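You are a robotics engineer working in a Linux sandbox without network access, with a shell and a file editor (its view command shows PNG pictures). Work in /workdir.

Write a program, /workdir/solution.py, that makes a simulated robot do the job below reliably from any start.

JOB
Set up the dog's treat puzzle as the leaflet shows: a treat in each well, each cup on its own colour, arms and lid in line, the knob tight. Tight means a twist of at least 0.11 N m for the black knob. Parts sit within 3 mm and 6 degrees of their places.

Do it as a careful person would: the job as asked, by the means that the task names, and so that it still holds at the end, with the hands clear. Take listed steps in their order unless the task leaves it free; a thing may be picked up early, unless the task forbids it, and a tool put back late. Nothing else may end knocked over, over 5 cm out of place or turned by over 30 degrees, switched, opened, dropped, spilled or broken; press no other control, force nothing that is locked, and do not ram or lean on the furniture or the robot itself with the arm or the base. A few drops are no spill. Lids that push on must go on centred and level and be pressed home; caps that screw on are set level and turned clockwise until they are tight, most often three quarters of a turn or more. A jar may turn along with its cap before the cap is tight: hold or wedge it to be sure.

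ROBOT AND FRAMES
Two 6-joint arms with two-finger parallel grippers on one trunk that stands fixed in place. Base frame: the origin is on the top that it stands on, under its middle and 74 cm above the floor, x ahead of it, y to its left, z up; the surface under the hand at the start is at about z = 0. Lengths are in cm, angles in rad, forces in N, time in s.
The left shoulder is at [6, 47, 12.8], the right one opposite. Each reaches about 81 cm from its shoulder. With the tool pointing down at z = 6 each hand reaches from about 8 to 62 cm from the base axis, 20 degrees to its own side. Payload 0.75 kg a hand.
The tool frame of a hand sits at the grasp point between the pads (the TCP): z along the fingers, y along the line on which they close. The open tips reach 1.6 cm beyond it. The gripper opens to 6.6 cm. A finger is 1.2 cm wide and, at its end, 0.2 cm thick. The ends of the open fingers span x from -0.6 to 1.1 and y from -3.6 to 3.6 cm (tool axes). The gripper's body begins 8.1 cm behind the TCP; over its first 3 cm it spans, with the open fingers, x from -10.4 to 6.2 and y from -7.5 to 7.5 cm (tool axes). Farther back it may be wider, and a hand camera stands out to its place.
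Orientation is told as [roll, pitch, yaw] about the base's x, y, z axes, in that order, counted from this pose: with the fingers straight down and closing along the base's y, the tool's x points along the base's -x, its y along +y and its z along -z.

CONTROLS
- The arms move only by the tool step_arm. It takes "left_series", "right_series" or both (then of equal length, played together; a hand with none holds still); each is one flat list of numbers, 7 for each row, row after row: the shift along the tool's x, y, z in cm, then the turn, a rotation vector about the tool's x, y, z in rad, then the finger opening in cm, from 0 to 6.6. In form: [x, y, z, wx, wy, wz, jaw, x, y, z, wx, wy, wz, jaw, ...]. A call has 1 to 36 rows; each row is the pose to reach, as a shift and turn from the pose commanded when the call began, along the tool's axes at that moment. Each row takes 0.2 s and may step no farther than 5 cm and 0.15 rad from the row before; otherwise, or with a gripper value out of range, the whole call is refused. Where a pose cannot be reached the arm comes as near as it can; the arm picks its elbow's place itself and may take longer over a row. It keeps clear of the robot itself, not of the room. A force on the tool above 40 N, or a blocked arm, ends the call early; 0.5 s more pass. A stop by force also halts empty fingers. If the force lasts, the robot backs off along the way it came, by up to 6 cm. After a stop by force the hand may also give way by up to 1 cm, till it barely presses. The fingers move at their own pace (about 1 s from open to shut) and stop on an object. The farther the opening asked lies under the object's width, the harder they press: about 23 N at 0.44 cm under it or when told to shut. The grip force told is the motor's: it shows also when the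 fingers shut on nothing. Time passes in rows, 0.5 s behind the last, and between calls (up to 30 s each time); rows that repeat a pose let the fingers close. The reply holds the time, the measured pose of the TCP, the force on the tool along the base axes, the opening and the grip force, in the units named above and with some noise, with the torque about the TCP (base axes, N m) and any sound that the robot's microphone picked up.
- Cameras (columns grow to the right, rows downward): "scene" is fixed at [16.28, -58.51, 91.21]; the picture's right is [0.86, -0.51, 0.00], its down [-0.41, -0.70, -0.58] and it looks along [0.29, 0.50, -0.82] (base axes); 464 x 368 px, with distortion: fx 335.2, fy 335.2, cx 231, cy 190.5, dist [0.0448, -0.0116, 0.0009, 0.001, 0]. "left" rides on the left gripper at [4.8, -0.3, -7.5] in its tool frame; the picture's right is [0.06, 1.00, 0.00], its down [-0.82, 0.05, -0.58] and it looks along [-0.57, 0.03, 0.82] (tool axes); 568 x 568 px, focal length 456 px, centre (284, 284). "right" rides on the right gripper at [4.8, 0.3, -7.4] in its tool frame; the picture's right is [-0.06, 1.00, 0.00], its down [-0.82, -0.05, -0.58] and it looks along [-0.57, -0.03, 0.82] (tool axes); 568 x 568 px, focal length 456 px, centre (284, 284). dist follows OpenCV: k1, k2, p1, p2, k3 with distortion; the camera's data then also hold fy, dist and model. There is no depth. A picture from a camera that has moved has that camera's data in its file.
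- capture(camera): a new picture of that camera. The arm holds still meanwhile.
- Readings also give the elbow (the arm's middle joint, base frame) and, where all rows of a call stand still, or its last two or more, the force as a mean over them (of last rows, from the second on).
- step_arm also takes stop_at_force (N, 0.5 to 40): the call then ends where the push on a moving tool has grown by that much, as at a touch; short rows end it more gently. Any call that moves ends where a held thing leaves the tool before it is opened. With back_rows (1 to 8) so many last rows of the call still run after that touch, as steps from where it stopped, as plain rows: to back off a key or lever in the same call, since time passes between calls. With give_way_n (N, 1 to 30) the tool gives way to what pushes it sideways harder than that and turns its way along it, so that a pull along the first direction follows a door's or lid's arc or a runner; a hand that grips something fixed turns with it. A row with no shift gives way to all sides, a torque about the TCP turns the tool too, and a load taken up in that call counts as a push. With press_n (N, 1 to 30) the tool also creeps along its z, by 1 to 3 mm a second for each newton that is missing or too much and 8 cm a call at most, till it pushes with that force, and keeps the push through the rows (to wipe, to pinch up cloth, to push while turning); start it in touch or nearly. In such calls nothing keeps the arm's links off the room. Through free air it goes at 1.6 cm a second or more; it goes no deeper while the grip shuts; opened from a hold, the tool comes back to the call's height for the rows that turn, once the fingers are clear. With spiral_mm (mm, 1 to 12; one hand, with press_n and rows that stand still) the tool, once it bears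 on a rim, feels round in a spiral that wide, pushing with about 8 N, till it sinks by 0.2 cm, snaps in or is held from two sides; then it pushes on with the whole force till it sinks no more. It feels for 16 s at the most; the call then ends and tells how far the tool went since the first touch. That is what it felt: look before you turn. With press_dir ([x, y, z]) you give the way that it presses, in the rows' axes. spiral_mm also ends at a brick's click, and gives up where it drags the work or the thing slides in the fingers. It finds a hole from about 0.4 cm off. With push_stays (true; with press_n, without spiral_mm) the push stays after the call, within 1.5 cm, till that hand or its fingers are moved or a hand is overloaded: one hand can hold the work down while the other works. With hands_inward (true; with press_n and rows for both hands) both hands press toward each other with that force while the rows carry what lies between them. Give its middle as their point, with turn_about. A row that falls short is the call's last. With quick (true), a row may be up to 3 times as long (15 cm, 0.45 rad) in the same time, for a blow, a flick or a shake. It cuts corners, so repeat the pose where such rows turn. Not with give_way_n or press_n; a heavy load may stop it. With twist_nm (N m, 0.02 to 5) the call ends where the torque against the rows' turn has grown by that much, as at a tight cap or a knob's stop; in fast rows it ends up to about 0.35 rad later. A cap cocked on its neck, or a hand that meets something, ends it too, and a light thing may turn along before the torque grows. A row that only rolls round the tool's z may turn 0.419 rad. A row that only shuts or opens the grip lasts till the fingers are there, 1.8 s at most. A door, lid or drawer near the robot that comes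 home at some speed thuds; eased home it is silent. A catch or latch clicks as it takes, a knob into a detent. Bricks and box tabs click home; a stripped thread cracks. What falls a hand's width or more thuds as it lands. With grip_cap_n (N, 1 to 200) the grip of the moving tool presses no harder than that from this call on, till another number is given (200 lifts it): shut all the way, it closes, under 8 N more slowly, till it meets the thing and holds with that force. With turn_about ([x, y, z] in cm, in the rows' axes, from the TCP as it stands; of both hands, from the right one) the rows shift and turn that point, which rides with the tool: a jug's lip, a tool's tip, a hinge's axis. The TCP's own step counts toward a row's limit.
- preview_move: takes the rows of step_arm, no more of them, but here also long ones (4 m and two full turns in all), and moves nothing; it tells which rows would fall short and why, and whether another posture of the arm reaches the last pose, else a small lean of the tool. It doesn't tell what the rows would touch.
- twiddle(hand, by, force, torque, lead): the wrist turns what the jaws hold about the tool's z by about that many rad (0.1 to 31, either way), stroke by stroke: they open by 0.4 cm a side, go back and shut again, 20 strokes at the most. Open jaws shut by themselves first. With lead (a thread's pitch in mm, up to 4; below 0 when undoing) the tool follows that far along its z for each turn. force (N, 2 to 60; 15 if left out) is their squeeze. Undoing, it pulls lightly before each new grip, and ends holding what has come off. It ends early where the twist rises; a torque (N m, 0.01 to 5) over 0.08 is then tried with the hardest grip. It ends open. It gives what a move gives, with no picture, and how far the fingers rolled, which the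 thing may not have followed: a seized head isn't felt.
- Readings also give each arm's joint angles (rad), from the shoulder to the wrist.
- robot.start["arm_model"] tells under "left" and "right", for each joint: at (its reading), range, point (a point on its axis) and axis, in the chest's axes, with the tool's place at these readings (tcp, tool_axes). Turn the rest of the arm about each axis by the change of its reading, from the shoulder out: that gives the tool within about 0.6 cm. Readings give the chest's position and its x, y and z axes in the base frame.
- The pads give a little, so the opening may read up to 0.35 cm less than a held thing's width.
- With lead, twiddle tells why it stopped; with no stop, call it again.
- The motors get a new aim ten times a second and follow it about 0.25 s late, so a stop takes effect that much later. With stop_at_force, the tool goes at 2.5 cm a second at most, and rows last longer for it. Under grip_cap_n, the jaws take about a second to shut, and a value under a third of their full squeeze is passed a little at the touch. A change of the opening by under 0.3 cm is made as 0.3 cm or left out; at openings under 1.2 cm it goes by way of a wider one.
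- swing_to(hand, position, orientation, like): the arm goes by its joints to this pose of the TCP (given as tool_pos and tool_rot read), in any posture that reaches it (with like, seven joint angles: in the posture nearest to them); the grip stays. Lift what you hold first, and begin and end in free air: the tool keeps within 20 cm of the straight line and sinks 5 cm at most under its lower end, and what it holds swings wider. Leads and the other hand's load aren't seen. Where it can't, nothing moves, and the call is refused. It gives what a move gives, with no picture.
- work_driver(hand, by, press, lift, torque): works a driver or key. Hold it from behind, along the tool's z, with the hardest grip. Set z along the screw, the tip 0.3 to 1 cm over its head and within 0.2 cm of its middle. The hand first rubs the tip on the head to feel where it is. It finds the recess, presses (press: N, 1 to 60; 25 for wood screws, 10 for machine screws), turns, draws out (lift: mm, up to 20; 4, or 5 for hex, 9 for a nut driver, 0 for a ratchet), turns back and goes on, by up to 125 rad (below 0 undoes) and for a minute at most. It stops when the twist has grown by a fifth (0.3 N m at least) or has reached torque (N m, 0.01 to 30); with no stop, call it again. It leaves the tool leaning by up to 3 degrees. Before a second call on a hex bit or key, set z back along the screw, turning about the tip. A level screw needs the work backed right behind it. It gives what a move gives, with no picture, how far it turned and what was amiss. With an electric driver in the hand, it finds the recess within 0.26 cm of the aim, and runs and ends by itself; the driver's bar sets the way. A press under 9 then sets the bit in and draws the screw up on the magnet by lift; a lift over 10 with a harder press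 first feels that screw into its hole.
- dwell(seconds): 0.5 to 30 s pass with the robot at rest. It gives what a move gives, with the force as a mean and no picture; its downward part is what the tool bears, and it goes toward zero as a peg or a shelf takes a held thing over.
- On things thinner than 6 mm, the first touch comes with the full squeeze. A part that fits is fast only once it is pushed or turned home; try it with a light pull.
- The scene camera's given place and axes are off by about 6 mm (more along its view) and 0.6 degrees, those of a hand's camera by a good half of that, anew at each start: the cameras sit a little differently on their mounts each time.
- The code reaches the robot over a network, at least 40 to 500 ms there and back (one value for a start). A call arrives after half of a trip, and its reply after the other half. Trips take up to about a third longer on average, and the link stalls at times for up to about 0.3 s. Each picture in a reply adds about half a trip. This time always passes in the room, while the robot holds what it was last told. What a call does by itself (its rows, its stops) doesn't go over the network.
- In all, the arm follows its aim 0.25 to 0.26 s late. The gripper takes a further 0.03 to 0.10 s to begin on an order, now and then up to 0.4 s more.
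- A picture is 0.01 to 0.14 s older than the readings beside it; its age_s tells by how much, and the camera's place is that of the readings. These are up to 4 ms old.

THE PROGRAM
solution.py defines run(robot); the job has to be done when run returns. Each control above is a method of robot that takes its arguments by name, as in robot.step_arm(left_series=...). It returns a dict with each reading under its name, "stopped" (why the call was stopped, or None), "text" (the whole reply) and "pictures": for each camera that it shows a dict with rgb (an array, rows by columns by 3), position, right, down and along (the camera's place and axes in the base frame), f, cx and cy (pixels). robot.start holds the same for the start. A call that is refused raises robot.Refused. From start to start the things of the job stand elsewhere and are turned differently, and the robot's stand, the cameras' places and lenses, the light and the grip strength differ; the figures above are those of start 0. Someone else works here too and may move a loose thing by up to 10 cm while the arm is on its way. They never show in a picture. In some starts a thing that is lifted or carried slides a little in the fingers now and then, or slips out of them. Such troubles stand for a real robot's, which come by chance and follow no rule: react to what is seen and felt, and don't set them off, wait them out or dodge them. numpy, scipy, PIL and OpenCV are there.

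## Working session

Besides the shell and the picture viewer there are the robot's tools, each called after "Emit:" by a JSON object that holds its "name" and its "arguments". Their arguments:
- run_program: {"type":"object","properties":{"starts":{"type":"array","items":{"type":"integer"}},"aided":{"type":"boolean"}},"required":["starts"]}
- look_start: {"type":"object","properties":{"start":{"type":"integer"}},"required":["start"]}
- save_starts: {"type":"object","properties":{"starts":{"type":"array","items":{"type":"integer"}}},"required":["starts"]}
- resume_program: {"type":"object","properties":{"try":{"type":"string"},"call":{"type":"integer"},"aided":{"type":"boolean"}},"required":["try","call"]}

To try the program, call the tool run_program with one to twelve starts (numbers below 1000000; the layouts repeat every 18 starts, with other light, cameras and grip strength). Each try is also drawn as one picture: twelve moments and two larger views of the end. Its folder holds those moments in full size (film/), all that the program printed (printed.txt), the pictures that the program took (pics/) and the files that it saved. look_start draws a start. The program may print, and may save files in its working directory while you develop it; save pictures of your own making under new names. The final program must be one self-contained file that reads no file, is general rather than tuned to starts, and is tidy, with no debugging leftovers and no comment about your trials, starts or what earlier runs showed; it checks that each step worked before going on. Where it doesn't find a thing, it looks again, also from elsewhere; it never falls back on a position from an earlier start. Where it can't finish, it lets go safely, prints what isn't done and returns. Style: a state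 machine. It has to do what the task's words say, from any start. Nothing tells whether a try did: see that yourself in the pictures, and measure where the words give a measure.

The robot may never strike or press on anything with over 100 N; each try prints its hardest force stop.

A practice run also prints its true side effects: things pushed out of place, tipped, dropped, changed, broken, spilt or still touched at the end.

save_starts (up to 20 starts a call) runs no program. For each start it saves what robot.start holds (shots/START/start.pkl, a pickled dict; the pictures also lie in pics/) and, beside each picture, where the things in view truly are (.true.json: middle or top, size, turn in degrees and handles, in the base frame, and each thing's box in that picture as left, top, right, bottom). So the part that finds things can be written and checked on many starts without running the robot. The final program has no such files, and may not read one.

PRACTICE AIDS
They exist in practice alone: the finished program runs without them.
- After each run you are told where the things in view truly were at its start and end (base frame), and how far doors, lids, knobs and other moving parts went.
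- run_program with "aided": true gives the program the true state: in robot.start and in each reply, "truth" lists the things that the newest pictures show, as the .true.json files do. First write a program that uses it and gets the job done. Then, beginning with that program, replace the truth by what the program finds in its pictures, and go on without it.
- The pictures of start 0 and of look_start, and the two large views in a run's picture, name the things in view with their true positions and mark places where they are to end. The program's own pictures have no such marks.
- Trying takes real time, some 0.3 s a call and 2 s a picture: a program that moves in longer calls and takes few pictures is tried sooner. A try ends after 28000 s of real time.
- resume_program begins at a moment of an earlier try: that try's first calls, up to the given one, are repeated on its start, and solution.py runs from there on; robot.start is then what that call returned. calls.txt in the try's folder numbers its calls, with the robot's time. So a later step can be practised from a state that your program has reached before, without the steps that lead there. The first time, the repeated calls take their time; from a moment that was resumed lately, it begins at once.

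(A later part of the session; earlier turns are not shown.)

View /workdir/dev/v.png

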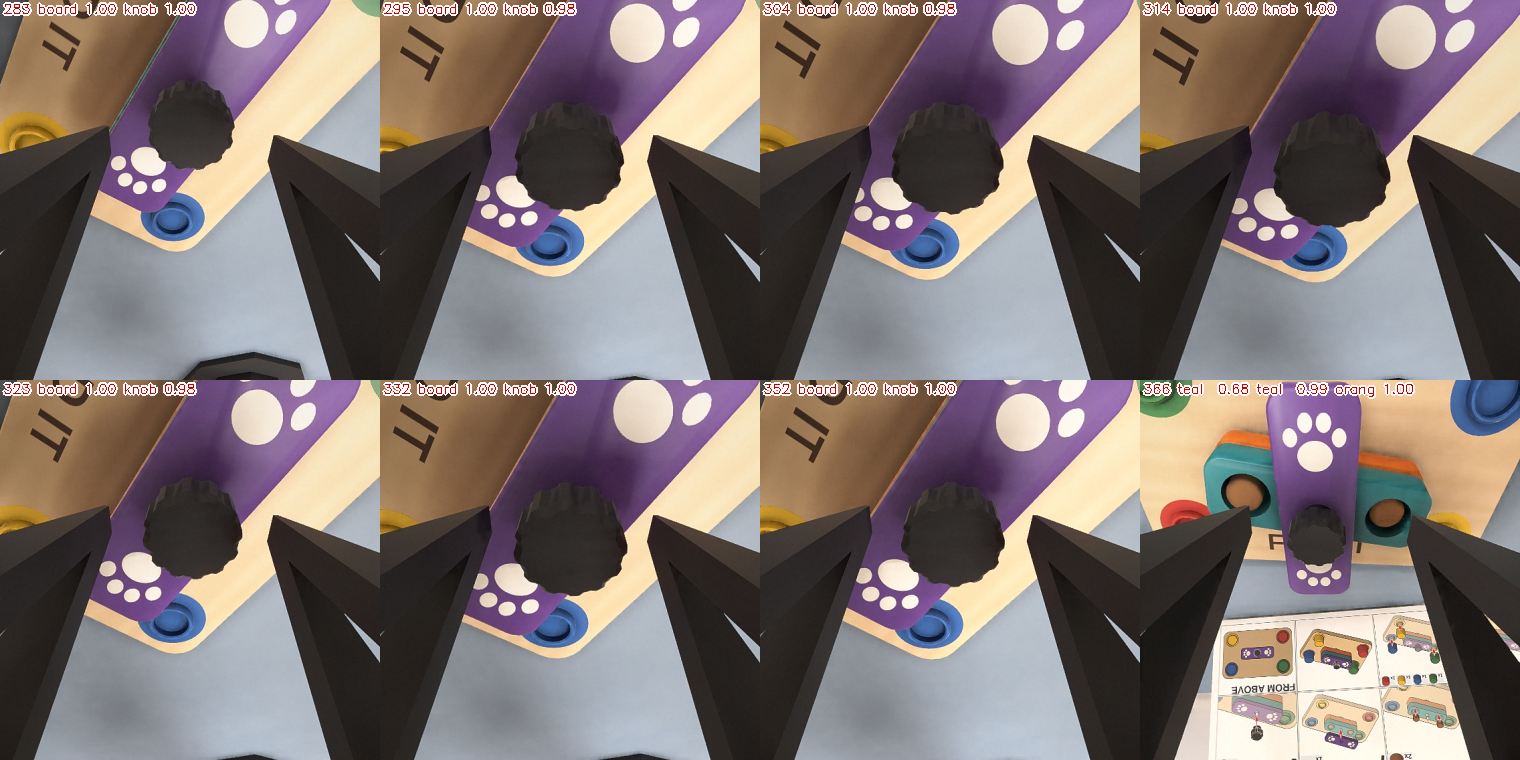

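```bash
cd /workdir && wc -l src/*.py && cat src/h_job.py
```

```text
    99 src/a_head.py
   160 src/b_parts.py
   357 src/c_vision.py
   187 src/d_arm.py
   255 src/e_hand.py
   291 src/f_scene.py
   107 src/g_rig.py
   647 src/h_job.py
  2103 total
# ---------------------------------------------------------------- the job

class Job(Rig):
    """The state machine: each state is a method that returns the next one."""

    TRIES = 8           # setbacks in one step
    PATIENCE = 200      # states in one step
    FRESH_STARTS = 2    # new surveys when a step leads nowhere
    TIGHT = 0.17        # N m over the twist of the freely turning knob
    ASKEW = 0.07        # rad by which board, arms and lid may differ
    COMB = 5.2          # this far from the post the layers are squeezed into line
    RIM_GAP = 0.4       # the fingertips stay this far over a well

    def __init__(self, robot):
        super().__init__(robot)
        self.steps = leaflet()
        self.knob = next(step for step in self.steps if step.name == "knob")
        self.task = self.step = self.part = self.stance = self.spot = self.origin = self.stroke = self.lost_at = None
        self.setbacks = self.effort = self.fumbles = self.fresh_starts = 0
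        self.ruled_out, self.pictures, self.free_twists = [], [], []
        self.is_tight = False

    @property
    def hand(self):
        return self.stance.hand

    def run(self):
        state = self.survey
        while state:
            self.effort += 1
            try:
                if self.setbacks > self.TRIES or self.effort > self.PATIENCE:
                    raise GiveUp("this step keeps failing")
                state = state()
            except (Setback, self.robot.Refused) as trouble:
                print(trouble)
                self.setbacks += 1
                state = self.recover
            except GiveUp as reason:
                print(reason)
                state = self.start_afresh if self.fresh_starts < self.FRESH_STARTS else self.give_up()
                self.setbacks = self.effort = 0

    # getting to know the table

    def survey(self):
        for hand in self.hands:
            self.park(hand)
        self.pictures, self.calibration.board_has_moved = [], False
        for hand in self.hands:
            pictures = []
            for azimuth in self.SURVEY:
                self.go(hand, hand.arm.outlook(azimuth * hand.arm.side, 22, 30, -0.2))
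                pictures.append(hand.snap())
            if not hand.learn_camera(pictures):
                raise Setback(f"the {hand.name} camera doesn't show its fingers well")
            self.pictures += [(hand, picture) for picture in pictures]
            for picture in pictures:
                self.see_board(hand, hand.view(picture), [])
        return self.calibrate

    def calibrate(self):
        if not self.knows_board:
            self.find_board(self.hands)
        for hand in reversed(self.hands):
            good = 0
            for place in self.BOARD_VIEWS:
                for _, view in self.looks([(hand, viewpoint(hand, self.scene.board[0], *place))]):
                    good += self.see_board(hand, view, []) is not None
                if good == 5:
                    break
            if good < 3:
                self.find_board([hand])
                raise Setback(f"the {hand.name} hand has seen too little of the board")
        return self.survey if self.calibration.board_has_moved else self.take_stock

    def take_stock(self):
        views = [hand.view(picture) for hand, picture in self.pictures]
        sightings = [sighting for view in views for sighting in self.scene.sightings(view, SHAPES)]
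        self.scene.loose, self.scene.walls = [], Scene.ROBOT
        self.scene.adopt(sightings)
        self.scene.map_table(views)
        self.scene.loose = []
        self.scene.adopt(sightings)
        return self.next_step

    # choosing what to do

    def next_step(self):
        placed, turns = self.scene.placed, self.scene.turns()
        is_askew = np.ptp([0.0, *turns.values()]) > self.ASKEW * (1 if self.is_tight else 2)
        tasks = [(layer, self.square) for layer in turns if is_askew]
        tasks += [(self.knob, self.reach_knob)] * (self.knob in placed and not self.is_tight)
        tasks += [(step, self.locate) for step in self.steps if step not in placed] + [(None, self.review)]
        if tasks[0] != self.task:
            self.task, self.setbacks, self.effort, self.ruled_out = tasks[0], 0, 0, []
        self.step, state = self.task
        self.part = placed.get(self.step, self.part)
        return state

    def candidates(self):
        return [part for part in self.scene.loose if part.name == self.step.name]

    def search(self, places):
        for hand, view in self.looks(places):
            self.see_board(hand, view, [])
            if self.scene.adopt(self.scene.sightings(view, [self.step.name], strays=True)):
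                break

    def locate(self):
        """Looks for the step's part, first where it was last known to be."""
        lost_at, self.lost_at = self.lost_at, None
        board, hands = self.scene.board[0], self.nearest_first(self.origin[0]) if self.origin else self.hands
        if lost_at is not None:
            hands = self.nearest_first(lost_at)
            self.search(self.places_round(lost_at, hands[:1])[:5])
        if not self.candidates():
            self.search(self.places_anywhere(hands[:1]) + self.places_round(board, self.nearest_first(board)[:1])
                        + self.places_anywhere(hands[1:]))
        if not self.candidates():
            raise GiveUp(f"no {self.step.name} can be found")
        for part in self.candidates():
            if part.shape.ends and not part.shape.is_round:
                self.search(self.places_along(part.pose))
        return self.plan

    def goal(self):
        """Where the step's part is to be let go, and the height from which it has to go straight down."""
        shape, seat = SHAPES[self.step.name], self.scene.seat(self.step)
        lowest = self.step.rim + self.RIM_GAP + shape.bite - shape.height
        return raised(seat, max(0.0, lowest - seat[0][2])), self.step.entry

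    def target(self):
        return (self.spot, 1.0) if self.spot else self.goal()

    def stances(self, pose, entry, obstacles, among=None):
        shape = self.part.shape
        return [best_stance(grip, shape, pose, entry + 0.8 - pose[0][2], obstacles, self.ruled_out)
                for grip in among or grips(self.hands, shape)]

    def seatings(self, obstacles):
        """The stances at the goal; a part goes onto the post only if it is held by its middle."""
        return [replace(put, cost=np.inf) if put.along else put for put in self.stances(*self.goal(), obstacles)]

    def resting_place(self, picks, puts, obstacles):
        """The best spot on the table to set the part down at and take it anew: (cost, pick, spot)."""
        shape, room = self.part.shape, self.scene.room(self.part)
        picks = [pick for pick in picks if pick.cost < np.inf]
        shoulders = [[stance.hand.arm.shoulder for stance in stances if stance.cost < np.inf] for stances in (picks, puts)]
        best, spots = (np.inf, None, None), []
        if not all(shoulders):
            return best
        for i, j in np.argwhere(room[::2, ::2] > shape.half_width + 1.0) * 2:
            for yaw in [0.0] if shape.is_round else np.arange(6) * np.pi / 6:
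                ends = np.outer([-1, 1], rz(yaw)[:2, 0]) * (shape.half_length - shape.half_width) + [i, j]
                if ndimage.map_coordinates(room, ends.T, order=1).min() > shape.half_width + 1.0:
                    spot = upright(*self.scene.CELLS[i, j], yaw)
                    reach = max(norm(np.array(side) - spot[0], axis=1).min() for side in shoulders)
                    spots.append((max(reach, 50.0) - 0.5 * min(room[i, j], 7.0), spot))
        for _, spot in sorted(spots, key=lambda spot: spot[0])[:40]:
            cost, pick = best_move(picks, self.stances(spot, 2.0, obstacles, picks))
            if cost < best[0]:
                cost += best_move(self.stances(spot, 2.0, obstacles), puts)[0]
                best = min(best, (cost, pick, spot), key=lambda way: way[0])
        return best

    def plan(self):
        shoulder = self.nearest_first(np.mean([part.pose[0] for part in self.candidates()], axis=0))[0].arm.shoulder
        for self.part in sorted(self.candidates(), key=lambda part: (
                part is not self.part, part.pose[0][2] < 1.5, norm(part.pose[0] - shoulder))):
            obstacles = self.scene.obstacles(but=self.part)
            picks = self.stances(self.part.pose, self.part.pose[0][2] + self.part.shape.bite + 1.2, obstacles)
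            self.stance, self.spot = min(picks, key=lambda pick: pick.cost), None
            if self.stance.cost == np.inf:
                continue
            if self.part.shape.is_tipped:
                return self.approach
            puts = self.seatings(obstacles)
            if min(put.cost for put in puts) == np.inf:
                raise GiveUp(f"no hand can bring the {self.step.name} {self.step.where}")
            cost, self.stance = best_move(picks, puts)
            if cost > 3.0:
                detour, pick, spot = self.resting_place(picks, puts, obstacles)
                if detour + 1.5 < cost:
                    cost, self.stance, self.spot = detour, pick, spot
            if cost < np.inf:
                return self.approach
        raise GiveUp(f"no hand can take the {self.step.name}")

    # taking a part

    def yaw_at(self, pose):
        """The stance's heading, made to agree with a long part at a pose."""
        return self.stance.yaw + (0.0 if self.part.shape.is_round else wrap(heading(pose[1]) - self.stance.yaw, np.pi))

    def pick_pose(self):
        pose = self.part.pose
        return grip_pose(self.part.shape, pose, self.yaw_at(pose), self.stance.tilt, self.stance.along)

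    def refit(self, view, slack):
        shape, pose = self.part.shape, self.part.pose
        hidden = self.scene.clutter(view, shape, pose[0][2] + 0.8 * shape.height)
        return fit_resting(view, shape, pose, slack, hidden, may_lean=lean(pose[1]) > 0.03)

    def rule_out(self, tool):
        self.ruled_out.append((self.hand.name, tool))

    def approach(self):
        hand, part, shape = self.hand, self.part, self.part.shape
        hand.jaw = jaw_for(shape)
        self.go(hand, backed(self.pick_pose(), shape.bite + 4.5))
        if not hand.can_reach(self.pick_pose()):
            self.rule_out(self.pick_pose())
            return self.plan
        view = hand.look()
        fit = self.refit(view, 1.0)
        if fit.match > 0.7 and fit.seen > 0.25:
            was, part.pose = part.pose, fit.pose
            turned_by = 0.0 if shape.is_round else abs(wrap(heading(part.pose[1]) - heading(was[1]), np.pi))
            return self.plan if norm(part.pose[0] - was[0]) > 1.5 or turned_by > 0.15 else self.grasp
        self.scene.loose = [other for other in self.scene.loose if other.name != part.name]
        self.scene.adopt(self.scene.sightings(view, [part.name], strays=True))
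        if not self.candidates():
            self.lost_at = part.pose[0]
            self.rule_out(self.pick_pose())
            raise Setback(f"the {part.name} isn't where it was")
        self.part = min(self.candidates(), key=lambda other: norm(other.pose[0] - part.pose[0]))
        return self.plan

    def grasp(self):
        hand, part, shape = self.hand, self.part, self.part.shape
        self.rule_out(self.pick_pose())             # unless it works
        hand.nudge(raised(self.pick_pose(), shape.bite + 1.2), TIP)
        fit = self.refit(hand.look(), 0.4)
        if norm(fit.twist[:3]) > 0.6 or fit.match < (0.35 if norm(fit.twist[:3]) < 0.25 else 0.55):
            raise Setback(f"the {part.name} has moved")
        part.pose = fit.pose
        hand.settle(raised(self.pick_pose(), shape.bite + 0.5), TIP, 0.2, 0.35)
        if shape.bite > 0.8:
            hand.nudge(raised(self.pick_pose(), 0.6), TIP)
        hand.settle(self.pick_pose(), TIP, 0.12, 0.15)
        hand.shut(shape.squeeze)
        if not hand.fits_round(shape):
            raise Setback(f"the fingers missed the {part.name}")
        self.ruled_out.pop()
        self.origin, self.fumbles = hand.tool, 0
        lever = (shape.height - shape.bite / 2) * UP
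        held = compose(invert(hand.tool), part.pose)
        axes = attitude(0.0, -np.arcsin(held[1][0, 2])).T
        self.scene.loose.remove(part)
        part.shape = shape if shape.is_tipped else SHAPES[part.name]
        part.pose, hand.load = (apply(held, lever) * [1.0, 0.0, 1.0] - axes @ lever, axes), part
        hand.slide(raised(hand.tool, 2.5))
        hand.look()
        return self.carry

    # putting it in its place

    def tool_over(self, z):
        """The tool's pose with the part upright over its target, its underside at a height."""
        pose = self.target()[0]
        return compose(upright(*pose[0][:2], z, self.yaw_at(pose)), invert(self.part.pose))

    def underside(self):
        return apply(self.hand.tool, self.part.pose[0])[2]

    def set_aside(self):
        """Chooses a spot at which the part in the hand is put down to be taken anew."""
        obstacles = self.scene.obstacles()
        self.spot = self.resting_place([replace(self.stance, cost=0.0)], self.seatings(obstacles), obstacles)[2]
        if self.spot is None:
            raise GiveUp(f"no hand can bring the {self.step.name} {self.step.where}")
        return self.carry

    def righting_pose(self):
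        """The tool's pose that sets a tipped part down in the open, turned about the line of the jaws if it can be."""
        hand, part, room = self.hand, self.part, self.scene.room(self.part)
        tilt = RIGHTED_TILT if self.stance.tilt in RIGHTING_TILTS else 0.0
        lowest = np.vstack([apply(part.pose, part.shape.hull), LOW_CORNERS]) @ attitude(0.0, tilt)[2]
        obstacles, ways = self.scene.obstacles(), []
        for (i, j), turn in product(np.argwhere(room[::3, ::3] > part.shape.half_width + 1.0) * 3, (-2, 2, -1, 1, 0)):
            spot = self.scene.CELLS[i, j]
            tool = spot + (0.2 - lowest.min()) * UP, attitude(hand.arm.azimuth(spot) + turn * np.pi / 4, tilt)
            if 28 < norm((spot - hand.arm.shoulder)[:2]) < 54 and hand.margin(tool) > 0.1:
                space = min(room[i, j], 8.0) + 0.5 * min(norm(self.scene.walls - spot, axis=1).min(), 20.0)
                ways.append((0.1 * norm(spot - hand.tool[0]) - space - 3.0 * abs(turn), tool))
        best = np.inf, None
        for cost, tool in sorted(ways, key=lambda way: way[0]):
            if cost > best[0]:
                break
            next_grips = [(tool[0], attitude(heading(tool[1]) + turn, RIGHTING_TILTS[1])) for turn in (0.0, np.pi)]
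            gaps = [gripper_gap(obstacles, pose, FULL_OPENING) for pose in (tool, backed(tool, 5.0), *next_grips)]
            cost += 3.0 * np.clip(2.0 - np.array(gaps), 0.0, 2.0).sum()
< truncated lines 304-346 >
...and, entry = self.hand, self.target()[1]
        hand.nudge(self.tool_over(entry + 1.3), self.part.pose[0])
        view = hand.look()
        if not self.spot:
            if not self.see_board(hand, view):
                raise Setback("the board isn't where it was")
            self.see_layers(view)
        tolerance = 0.3 if self.spot else 0.12 if self.step.rim else 0.08
        hand.settle(self.tool_over(entry + 0.45), self.part.pose[0], tolerance, 0.25)
        return self.insert

    def sink(self, z, slack):
        """Lowers the part's underside to a height; False if something holds it up."""
        for push in (0.0, 0.3, 0.5):
            if self.underside() < z + slack:
                break
            if push == 0.5 and self.target()[1] == POST_TOP and self.underside() > min(z + 0.5, POST_TOP - 0.25):
                self.hand.feel_for_hole()
            if self.underside() > z + slack:
                self.hand.nudge(self.tool_over(z - push), self.part.pose[0], touching=True)
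        return self.underside() < z + slack

    def is_on_thread(self):
        """The knob sinks so little onto the post that only the camera can tell."""
        view = self.hand.look()
        fit = fit_shape(view, BOARD, self.scene.board, self.BOARD_DOUBT, 14, pivot=view.tool[0],
                        hidden=self.scene.hidden(view, self.scene.on_board()))
        knob = compose(invert(fit.pose), compose(view.tool, self.part.pose))[0]
        return norm(knob[:2]) < 0.3 and knob[2] < (KNOB_LOOSE + POST_TOP) / 2 + 0.04

    def insert(self):
        (bottom, entry), hand = self.target(), self.hand
        bottom = bottom[0][2]
        is_down = all(self.sink(z, 0.45) for z in entry - np.array([0.8, 2.2, 3.7, 5.2, 6.7]) if z > bottom + 0.6)
        if is_down and self.step.rim and not self.spot:
            bottom = max(self.step.seat[2], self.underside() - tip_level(hand.tool) + self.step.rim + self.RIM_GAP)
            is_down = self.sink(bottom, 0.25)
            hand.settle(self.tool_over(bottom), self.part.pose[0], 0.25, 0.2)
        elif is_down:
            self.sink(bottom - 0.1, 0.25)
            is_down = self.is_on_thread() if self.step is self.knob and not self.spot else self.underside() < bottom + 0.4
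        if not is_down:
            hand.slide(self.tool_over(entry + 1.0))
            raise Setback(f"the {self.part.name} doesn't go down")
        return self.release

    def release(self):
        hand, part = self.hand, self.part
        pose = compose(hand.tool, part.pose)
        hand.open(jaw_for(part.shape) - 0.6 * (self.step.rim > 0))
        hand.load = None
        part.pose = upright(*pose[0][:2], 0.0 if self.spot else self.step.seat[2], heading(pose[1]))
        hand.slide(raised(hand.tool, max(part.shape.bite + 6.0, self.target()[1] + 3 - pose[0][2])))
        if self.spot:
            self.scene.loose.append(part)
            return self.plan
        part.pose = compose(invert(self.scene.board), part.pose)
        self.scene.placed[self.step] = part
        return self.check

    # turning things on the post

    def post_grip(self, yaw):
        """The tool's pose round the step's part on the post."""
        pose = compose(self.scene.board, upright(0.0, 0.0, self.part.pose[0][2] + 0.2))
        return grip_pose(self.part.shape, pose, yaw, self.stance.tilt, 0.0)

    def swing_round(self, yaw):
        """Turns the hand about the post to a heading."""
        was, self.stance.yaw = self.stance.yaw, yaw
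        if self.stance.tilt == 0.0:
            self.hand.roll(was - yaw)
        else:
            yaws = np.linspace(was, yaw, 2 + int(abs(yaw - was) / 0.08))[1:]
            self.hand.travel([self.post_grip(yaw) for yaw in yaws], touching=self.hand.jaw == 0.0)

    def hover_over_post(self, pose, opening):
        self.hand.jaw = opening
        self.go(self.hand, raised(pose, KNOB_LOOSE + SHAPES["knob"].height + 1.5 - tip_level(pose)))

    def look_at_post(self):
        view = self.hand.look()
        if not self.see_board(self.hand, view):
            self.hand.slide(raised(self.hand.tool, 4.0))
            self.find_board([self.hand])
            raise Setback("the board isn't where it was")
        return view

    def reach_knob(self):
        """Brings that hand over the knob which can turn it in the longest strokes."""
        shape, pose = self.part.shape, compose(self.scene.board, self.part.pose)
        obstacles = self.scene.obstacles(but=self.part)
        strokes = [(grip, stroke_of(grip, shape, pose, obstacles)) for grip in grips(self.hands, shape)]
        self.stance, self.stroke = max(strokes, key=lambda way: (
            np.ptp(way[1]) / (1 + 5 * abs(way[0].tilt)) - 0.001 * norm(way[0].hand.arm.shoulder - pose[0])))
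        if np.ptp(self.stroke) < 0.3:
            raise GiveUp("no hand can turn the knob")
        self.stance.yaw = self.stroke[0]
        self.hover_over_post(self.post_grip(self.stance.yaw), 5.4)
        return self.grip_knob

    def grip_knob(self):
        hand, knob = self.hand, self.part
        fit = self.inspect(self.step, self.look_at_post())
        if fit.match < 0.6:
            raise Setback("the knob isn't seen on the post")
        knob.pose = upright(0.0, 0.0, np.clip(fit.pose[0][2], KNOB_HOME, KNOB_LOOSE))
        hand.settle(self.post_grip(self.stance.yaw), TIP * [0.0, 0.0, 0.5], 0.1, 0.3)
        hand.shut(18.0 + 4.0 * self.setbacks)
        if not hand.fits_round(knob.shape):
            raise Setback("the fingers missed the knob")
        if knob.pose[0][2] > KNOB_LOOSE - 0.12:
            hand.nudge(raised(hand.tool, -0.3), TIP, touching=True)
        return self.turn_knob

    def turn_knob(self):
        """One stroke; near its home the knob is turned bit by bit, feeling the twist."""
        hand, (start, end) = self.hand, self.stroke
        is_high = self.part.pose[0][2] > KNOB_HOME + 0.35
        excess = strained = 0.0
        while self.stance.yaw > end and not self.is_tight:
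            stride = 2.0 if is_high else 0.5 if excess < 0.07 else 0.2
            self.swing_round(max(end, self.stance.yaw - stride))
            if is_high:
                self.free_twists.append(hand.twist)
                continue
            free = np.median(self.free_twists or [0.1])
            excess = hand.twist - free
            self.is_tight = excess > self.TIGHT and hand.feel_twist() - free > self.TIGHT
            strained += stride * (excess > 0.1)
            if strained > 1.5 and not self.is_tight:
                raise Setback("the fingers slip on the knob")
        hand.open(5.4)
        if self.is_tight:
            hand.slide(raised(hand.tool, 5.0))
            return self.see_stack
        self.swing_round(start)
        return self.grip_knob

    def square(self):
        """Combs the layers into line: the fingers go down beside the post, slide out to one end and shut."""
        shape, turns = self.part.shape, np.unwrap(list(self.scene.turns().values()), period=np.pi)
        if np.ptp(turns) > 0.85:
            raise GiveUp("the arms stand too far apart for the fingers")
        was = wrap((turns.min() + turns.max()) / 2, np.pi)
        goal = was - np.clip(was, -0.5, 0.5)
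        for layer in self.scene.turns():
            self.scene.turn_layer(layer, goal)
        start, end = (compose(self.scene.board, upright(0.0, 0.0, self.step.seat[2] + 0.9, yaw)) for yaw in (was, goal))
        obstacles = self.scene.obstacles()
        combs = [best_stance(replace(grip, along=along), shape, end, 8.0, obstacles, self.ruled_out)
                 for grip in grips(self.hands, shape) if not grip.along for along in (self.COMB, -self.COMB)]
        combs = [comb for comb in combs if comb.cost < np.inf and all(
            comb.hand.margin(grip_pose(shape, raised(start, z), comb.yaw + was - goal, comb.tilt, 0.0)) > 0.0 for z in (0, 8))]
        if not combs:
            raise GiveUp("no hand can turn the arms")
        self.stance = comb = min(combs, key=lambda comb: comb.cost + 2.5 * abs(comb.tilt))
        hand, turn = self.hand, was - goal

        def grip(share, along):
            middle = compose(self.scene.board, upright(0.0, 0.0, end[0][2]))
            return grip_pose(shape, middle, comb.yaw + share * turn, comb.tilt, along)

        self.hover_over_post(grip(1.0, 0.0), FULL_OPENING)
        self.look_at_post()
        hand.settle(raised(grip(1.0, 0.0), hand.tool[0][2] - grip(1.0, 0.0)[0][2] - 1.0), TIP, 0.2, 0.4)
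        hand.slide(grip(1.0, 0.0), 0.8)
        hand.travel([grip(share, 0.0) for share in np.linspace(1.0, 0.0, 2 + int(abs(turn) / 0.05))]
                    + [grip(0.0, along) for along in np.linspace(0.0, comb.along, 10)])
        hand.settle(grip(0.0, comb.along), TIP, 0.1, 0.3)
        hand.shut(6.0)
        hand.open(FULL_OPENING)
        hand.slide(raised(hand.tool, TRAVEL_HEIGHT - hand.tool[0][2]))
        return self.see_stack

    # making sure

    def inspect(self, step, view):
        """Fits a placed part in a picture."""
        part = self.scene.placed[step]
        shape, pose = part.shape, compose(self.scene.board, part.pose)
        above = [(other, there) for other, there in self.scene.on_board(but=part)
                 if other is POST and step is not self.knob or there[0][2] > pose[0][2] + 0.8 * shape.height]
        hidden = self.scene.clutter(view, shape, 0.0, part) if shape.colour in SPOTS else self.scene.hidden(view, above)
        if part.name == "treat":
            return fit_sunk_treat(view, self.scene.seat(step), hidden)
        if shape.is_round:
            return fit_shape(view, shape, pose, [0.3, 0.3, 0.15, 0.003, 0.003, 0.003], 14, hidden=hidden)
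        best = None
        for turn in sorted(np.arange(-16, 16) * np.pi / 32, key=abs):
            guess = compose(self.scene.seat(step), (np.zeros(3), part.pose[1] @ rz(turn)))
            fit = fit_shape(view, shape, guess, [0.05, 0.05, 0.05, 0.003, 0.003, 0.1], 9, hidden=hidden)
            best = fit if best is None or fit.match > best.match + 0.1 and fit.seen > 0.12 else best
            if best.match > 0.75 or best.seen < 0.12:
                break
        return best

    def see_layers(self, view):
        """Notes how the arms and the lid on the post are turned; gives those that were seen."""
        seen = set()
        for layer in reversed(self.scene.turns()):
            fit = self.inspect(layer, view)
            if fit.seen > 0.12 and fit.match > 0.65 and fit.information[5, 5] > 1 / 0.005 ** 2:
                self.scene.turn_layer(layer, heading(fit.pose[1]) - heading(self.scene.board[1]))
                seen.add(layer)
        return seen

    def see_stack(self):
        """Looks at the layers from the side until the turn of each is known."""
        unseen = set(self.scene.turns())
        for hand, view in self.looks(self.places_beside_stack(self.hand)):
            if self.see_board(hand, view, []):
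                unseen -= self.see_layers(view)
            if not unseen:
                return self.next_step
        turns = self.scene.turns()
        for layer, above in reversed(list(zip(turns, list(turns)[1:]))):
            if layer in unseen:
                self.scene.turn_layer(layer, self.scene.turns()[above])
        raise Setback("the arms and the lid can't be made out")

    def confirm(self, step, views):
        """Makes sure that a placed part is in its seat; if not, it counts as loose or lost."""
        part = self.scene.placed[step]
        for hand, view in views:
            if not self.see_board(hand, view, []):
                continue
            self.see_layers(view)
            fit, seat = self.inspect(step, view), self.scene.seat(step)
            if fit.seen > 0.15 and fit.match > 0.6:
                off = fit.pose[0] - seat[0]
                if part.shape.is_round:
                    part.pose = upright(*apply(invert(self.scene.board), fit.pose[0])[:2], step.seat[2])
                if norm(off[:2]) < (0.45 if part.name == "treat" else 0.23) and off[2] < 0.35:
                    return
                part.pose = compose(self.scene.board, part.pose)
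                self.scene.loose.append(part)
                break
        else:
            self.lost_at = self.scene.seat(step)[0]
        self.part = self.scene.placed.pop(step)
        raise Setback(f"the {step.name} doesn't sit {step.where}")

    def check(self):
        places = self.places_close_to(self.scene.seat(self.step)[0], [self.hand])
        self.confirm(self.step, chain([(self.hand, self.hand.look())], self.looks(places)))
        return self.next_step

    def review(self):
        """A last look at the cups and the layers."""
        for step in self.steps:
            if "cup" in step.name:
                seat = self.scene.seat(step)[0]
                self.confirm(step, self.looks(self.places_close_to(seat, self.nearest_first(seat))))
        self.see_stack()
        return self.finish if self.next_step() == self.review else self.next_step

    def finish(self):
        for hand in self.hands:
            self.park(hand)
        print("The puzzle is set up.")

    # when things go wrong

    def recover(self):
        if self.task is None:
            return self.survey
        if self.stance is None:
            return self.next_step
        hand = self.hand
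        hand.pause()
        load, below = hand.load, hand.tool[0] * [1.0, 1.0, 0.0]
        if load and hand.fits_round(load.shape):
            self.fumbles += 1
            return self.set_aside if self.fumbles > 1 else self.carry
        hand.let_go()
        hand.slide(raised(hand.tool, max(0.0, TRAVEL_HEIGHT - hand.tool[0][2])))
        if load and norm((self.scene.seat(self.step)[0] - below)[:2]) < 2.0:
            load.pose, self.scene.placed[self.step] = upright(*self.step.seat), load
            return self.check
        if load:
            self.lost_at = below
        return self.next_step

    def put_back(self, hand):
        if hand.load:
            self.go(hand, raised(self.origin, 4.0))
            hand.slide(raised(self.origin, 0.2))

    def clear_hands(self):
        """Puts back what is in the hand and moves both hands away."""
        for hand in sorted(self.hands, key=lambda hand: hand.jaw):
            for action in (self.put_back, Hand.let_go, self.park):
                try:
                    action(hand)
                except (Setback, self.robot.Refused) as trouble:
                    print(trouble)

    def start_afresh(self):
        self.clear_hands()
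        self.task, self.lost_at, self.fresh_starts = None, None, self.fresh_starts + 1
        return self.survey

    def give_up(self):
        self.clear_hands()
        left = [f"{step.name} {step.where}" for step in self.steps if step not in self.scene.placed]
        left += ["knob tight"] * (not self.is_tight)
        print("Not done:", "; ".join(left) or "arms and lid in line")


def run(robot):
    Job(robot).run()
```

```bash
cd /workdir && sed -n 300,350p src/h_job.py; cat src/g_rig.py
```

```text
    def stand_up(self):
        """Sets a tipped part down so that it falls on its next face, and looks how it came to rest."""
        hand, tool = self.hand, self.righting_pose()
        self.go(hand, raised(tool, 4.0))
        hand.settle(raised(tool, 0.6), TIP, 1.0, 0.4)
        hand.nudge(tool, TIP, touching=True)
        hand.open(jaw_for(self.part.shape))
        hand.load, self.lost_at = None, apply(hand.tool, TIP) * [1.0, 1.0, 0.0]
        hand.slide(raised(backed(hand.tool, 4.0), 3.0))
        return self.locate

    def carry(self):
        if self.part.shape.is_tipped:
            return self.stand_up
        hand, (pose, entry), obstacles = self.hand, self.target(), self.scene.obstacles()
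        [put] = self.stances(pose, entry, obstacles, [self.stance])
        if put.cost == np.inf:
            return self.set_aside
        self.stance = put
        self.go(hand, self.tool_over(entry + 4.5))
        if not hand.can_reach(self.tool_over(pose[0][2])):
            self.rule_out(self.tool_over(pose[0][2]))
            return self.carry
        view = hand.look()
        if not self.spot:
            fit = self.see_board(hand, view)
            if fit is None or fit.slack(10.0) > 0.1:
                view = self.find_board([hand])
            self.see_layers(view)
            if norm(self.target()[0][0] - pose[0]) > 1.0:
                return self.carry
            if norm(hand.miss(self.tool_over(entry + 4.5), self.part.pose[0])) > 4.0:
                self.go(hand, self.tool_over(entry + 4.5))
        return self.lower

    def lower(self):
        hand, entry = self.hand, self.target()[1]
        hand.nudge(self.tool_over(entry + 1.3), self.part.pose[0])
        view = hand.look()
        if not self.spot:
            if not self.see_board(hand, view):
                raise Setback("the board isn't where it was")
            self.see_layers(view)
        tolerance = 0.3 if self.spot else 0.12 if self.step.rim else 0.08
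        hand.settle(self.tool_over(entry + 0.45), self.part.pose[0], tolerance, 0.25)
        return self.insert

    def sink(self, z, slack):
        """Lowers the part's underside to a height; False if something holds it up."""
        for push in (0.0, 0.3, 0.5):
            if self.underside() < z + slack:
# ---------------------------------------------------------------- both hands at the table

class GiveUp(Exception):
    """The job can't be finished."""


class Rig:
    """Moves one hand at a time and keeps track of the board."""

    SURVEY = (0.45, 0.0, -0.45, -0.9, -1.35)        # azimuths, counted towards the arm's own side
    BOARD_VIEWS = ((30, 0.0, -0.1), (24, 0.9, 0.1), (33, -0.9, -0.15), (22, -0.4, 0.2), (27, 0.45, -0.25),
                   (36, 0.3, 0.0), (36, -0.3, -0.2), (28, 1.4, 0.0))    # distance, turn and tilt
    CLOSE_VIEWS = ((20, 0.0, -0.1), (20, 0.8, 0.0), (20, -0.8, 0.0), (26, 0.0, -0.3))
    BOARD_DOUBT = (0.5, 0.5, 0.3, 0.01, 0.01, 0.03)

    def __init__(self, robot):
        self.robot = robot
        self.calibration = Calibration()
        self.hands = [Hand(robot, i, name, self.calibration) for i, name in enumerate(("left", "right"))]
        self.scene = Scene(self.calibration)
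        self.knows_board = False

    def obstacles(self):
        return self.scene.obstacles() if self.knows_board else self.scene.walls

    def go(self, hand, pose):
        for other in self.hands:
            if other is not hand:
                self.park(other)
        hand.travel(route(hand, pose, self.obstacles()))

    def park(self, hand):
        pose = hand.arm.outlook(0.3 * hand.arm.side, 22, 30, -0.2)
        if norm(pose[0] - hand.tool[0]) > 5:
            hand.travel(route(hand, pose, self.obstacles()))

    def nearest_first(self, point):
        return sorted(self.hands, key=lambda hand: norm(hand.arm.shoulder - point))

    def looks(self, places):
        """Pictures from those of the places (hand, pose) that are safe to go to."""
        for hand, pose in places:
            if hand.margin(pose) > -0.03 and pose[0][2] > 14.5 and clearance(hand, pose, self.obstacles()) > 3:
                self.go(hand, pose)
                yield hand, hand.look()

    def places_round(self, point, hands):
        return [(hand, viewpoint(hand, point, *view)) for hand in hands for view in self.BOARD_VIEWS]

    def places_close_to(self, point, hands):
        return [(hand, viewpoint(hand, point + 3.0 * UP, *view)) for hand in hands for view in self.CLOSE_VIEWS]

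    def places_beside_stack(self, first):
        """Poses from which a camera looks across the layers at their long sides."""
        middle, places = self.scene.board[0] + 5.0 * UP, []
        for hand in sorted(self.hands, key=lambda hand: hand is not first):
            turn = wrap(heading(self.scene.board[1]) + np.pi / 2 - hand.arm.azimuth(middle), np.pi)
            for distance, more, tilt in ((23, 0.0, 0.15), (24, -0.6 * np.sign(turn), 0.2), (27, 0.3 * np.sign(turn), 0.1)):
                places.append((hand, viewpoint(hand, middle, distance, turn + more, tilt)))
        return places

    def places_along(self, pose):
        """Poses from which a camera looks at one end of a lying part."""
        return [(hand, viewpoint(hand, pose[0] + 2.0 * UP, 25, wrap(heading(pose[1]) - hand.arm.azimuth(pose[0]), np.pi) + more, 0.35))
                for hand in self.nearest_first(pose[0]) for more in (0.0, 0.5, -0.5, np.pi)]

    def places_anywhere(self, hands):
        return [(hand, hand.arm.outlook(azimuth * hand.arm.side, radius, z, tilt))
                for radius, z, tilt, shift in ((24, 28, -0.25, 0.0), (38, 28, -0.3, -0.22), (22, 26, -0.55, 0.2))
                for hand in hands for azimuth in np.add(self.SURVEY, shift)]

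    def see_board(self, hand, view, spots=None):
        """Fits the board in a picture and learns from it; None if the picture speaks against it.

        With a list of spots, which it adds to, it also finds a board that lies elsewhere.
        """
        hidden, board = self.scene.hidden(view, self.scene.on_board()), self.scene.board

        def attempts():
            if self.knows_board:
                yield board, self.BOARD_DOUBT, 4, 0.75
                yield board, self.BOARD_DOUBT, 14, 0.75
            if spots is not None:
                spots.extend(board_spots(view, hidden))
                for guess in list(guess_board(spots))[:4]:
                    yield guess, [3, 3, 1.5, 0.1, 0.1, 0.2], 28, 0.8

        for guess, spread, reach, least_match in attempts():
            fit = fit_shape(view, BOARD, guess, spread, reach, pivot=view.tool[0], hidden=hidden)
            if fit.match > least_match and fit.seen > (0.03 if guess is board else 0.3):
                if self.calibration.update(hand, view, fit, self.knows_board):
                    self.knows_board = True
                    return fit
            if guess is board and fit.seen < 0.06:
                return replace(fit, information=np.zeros((6, 6)))
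        return None

    def find_board(self, hands):
        spots = []
        places = self.places_round(self.scene.board[0], hands) * self.knows_board + self.places_anywhere(hands)
        for hand, view in self.looks(places):
            fit = self.see_board(hand, view, spots)
            if fit and fit.slack(10.0) < 0.05:
                return view
        raise GiveUp("the board can't be found")
```

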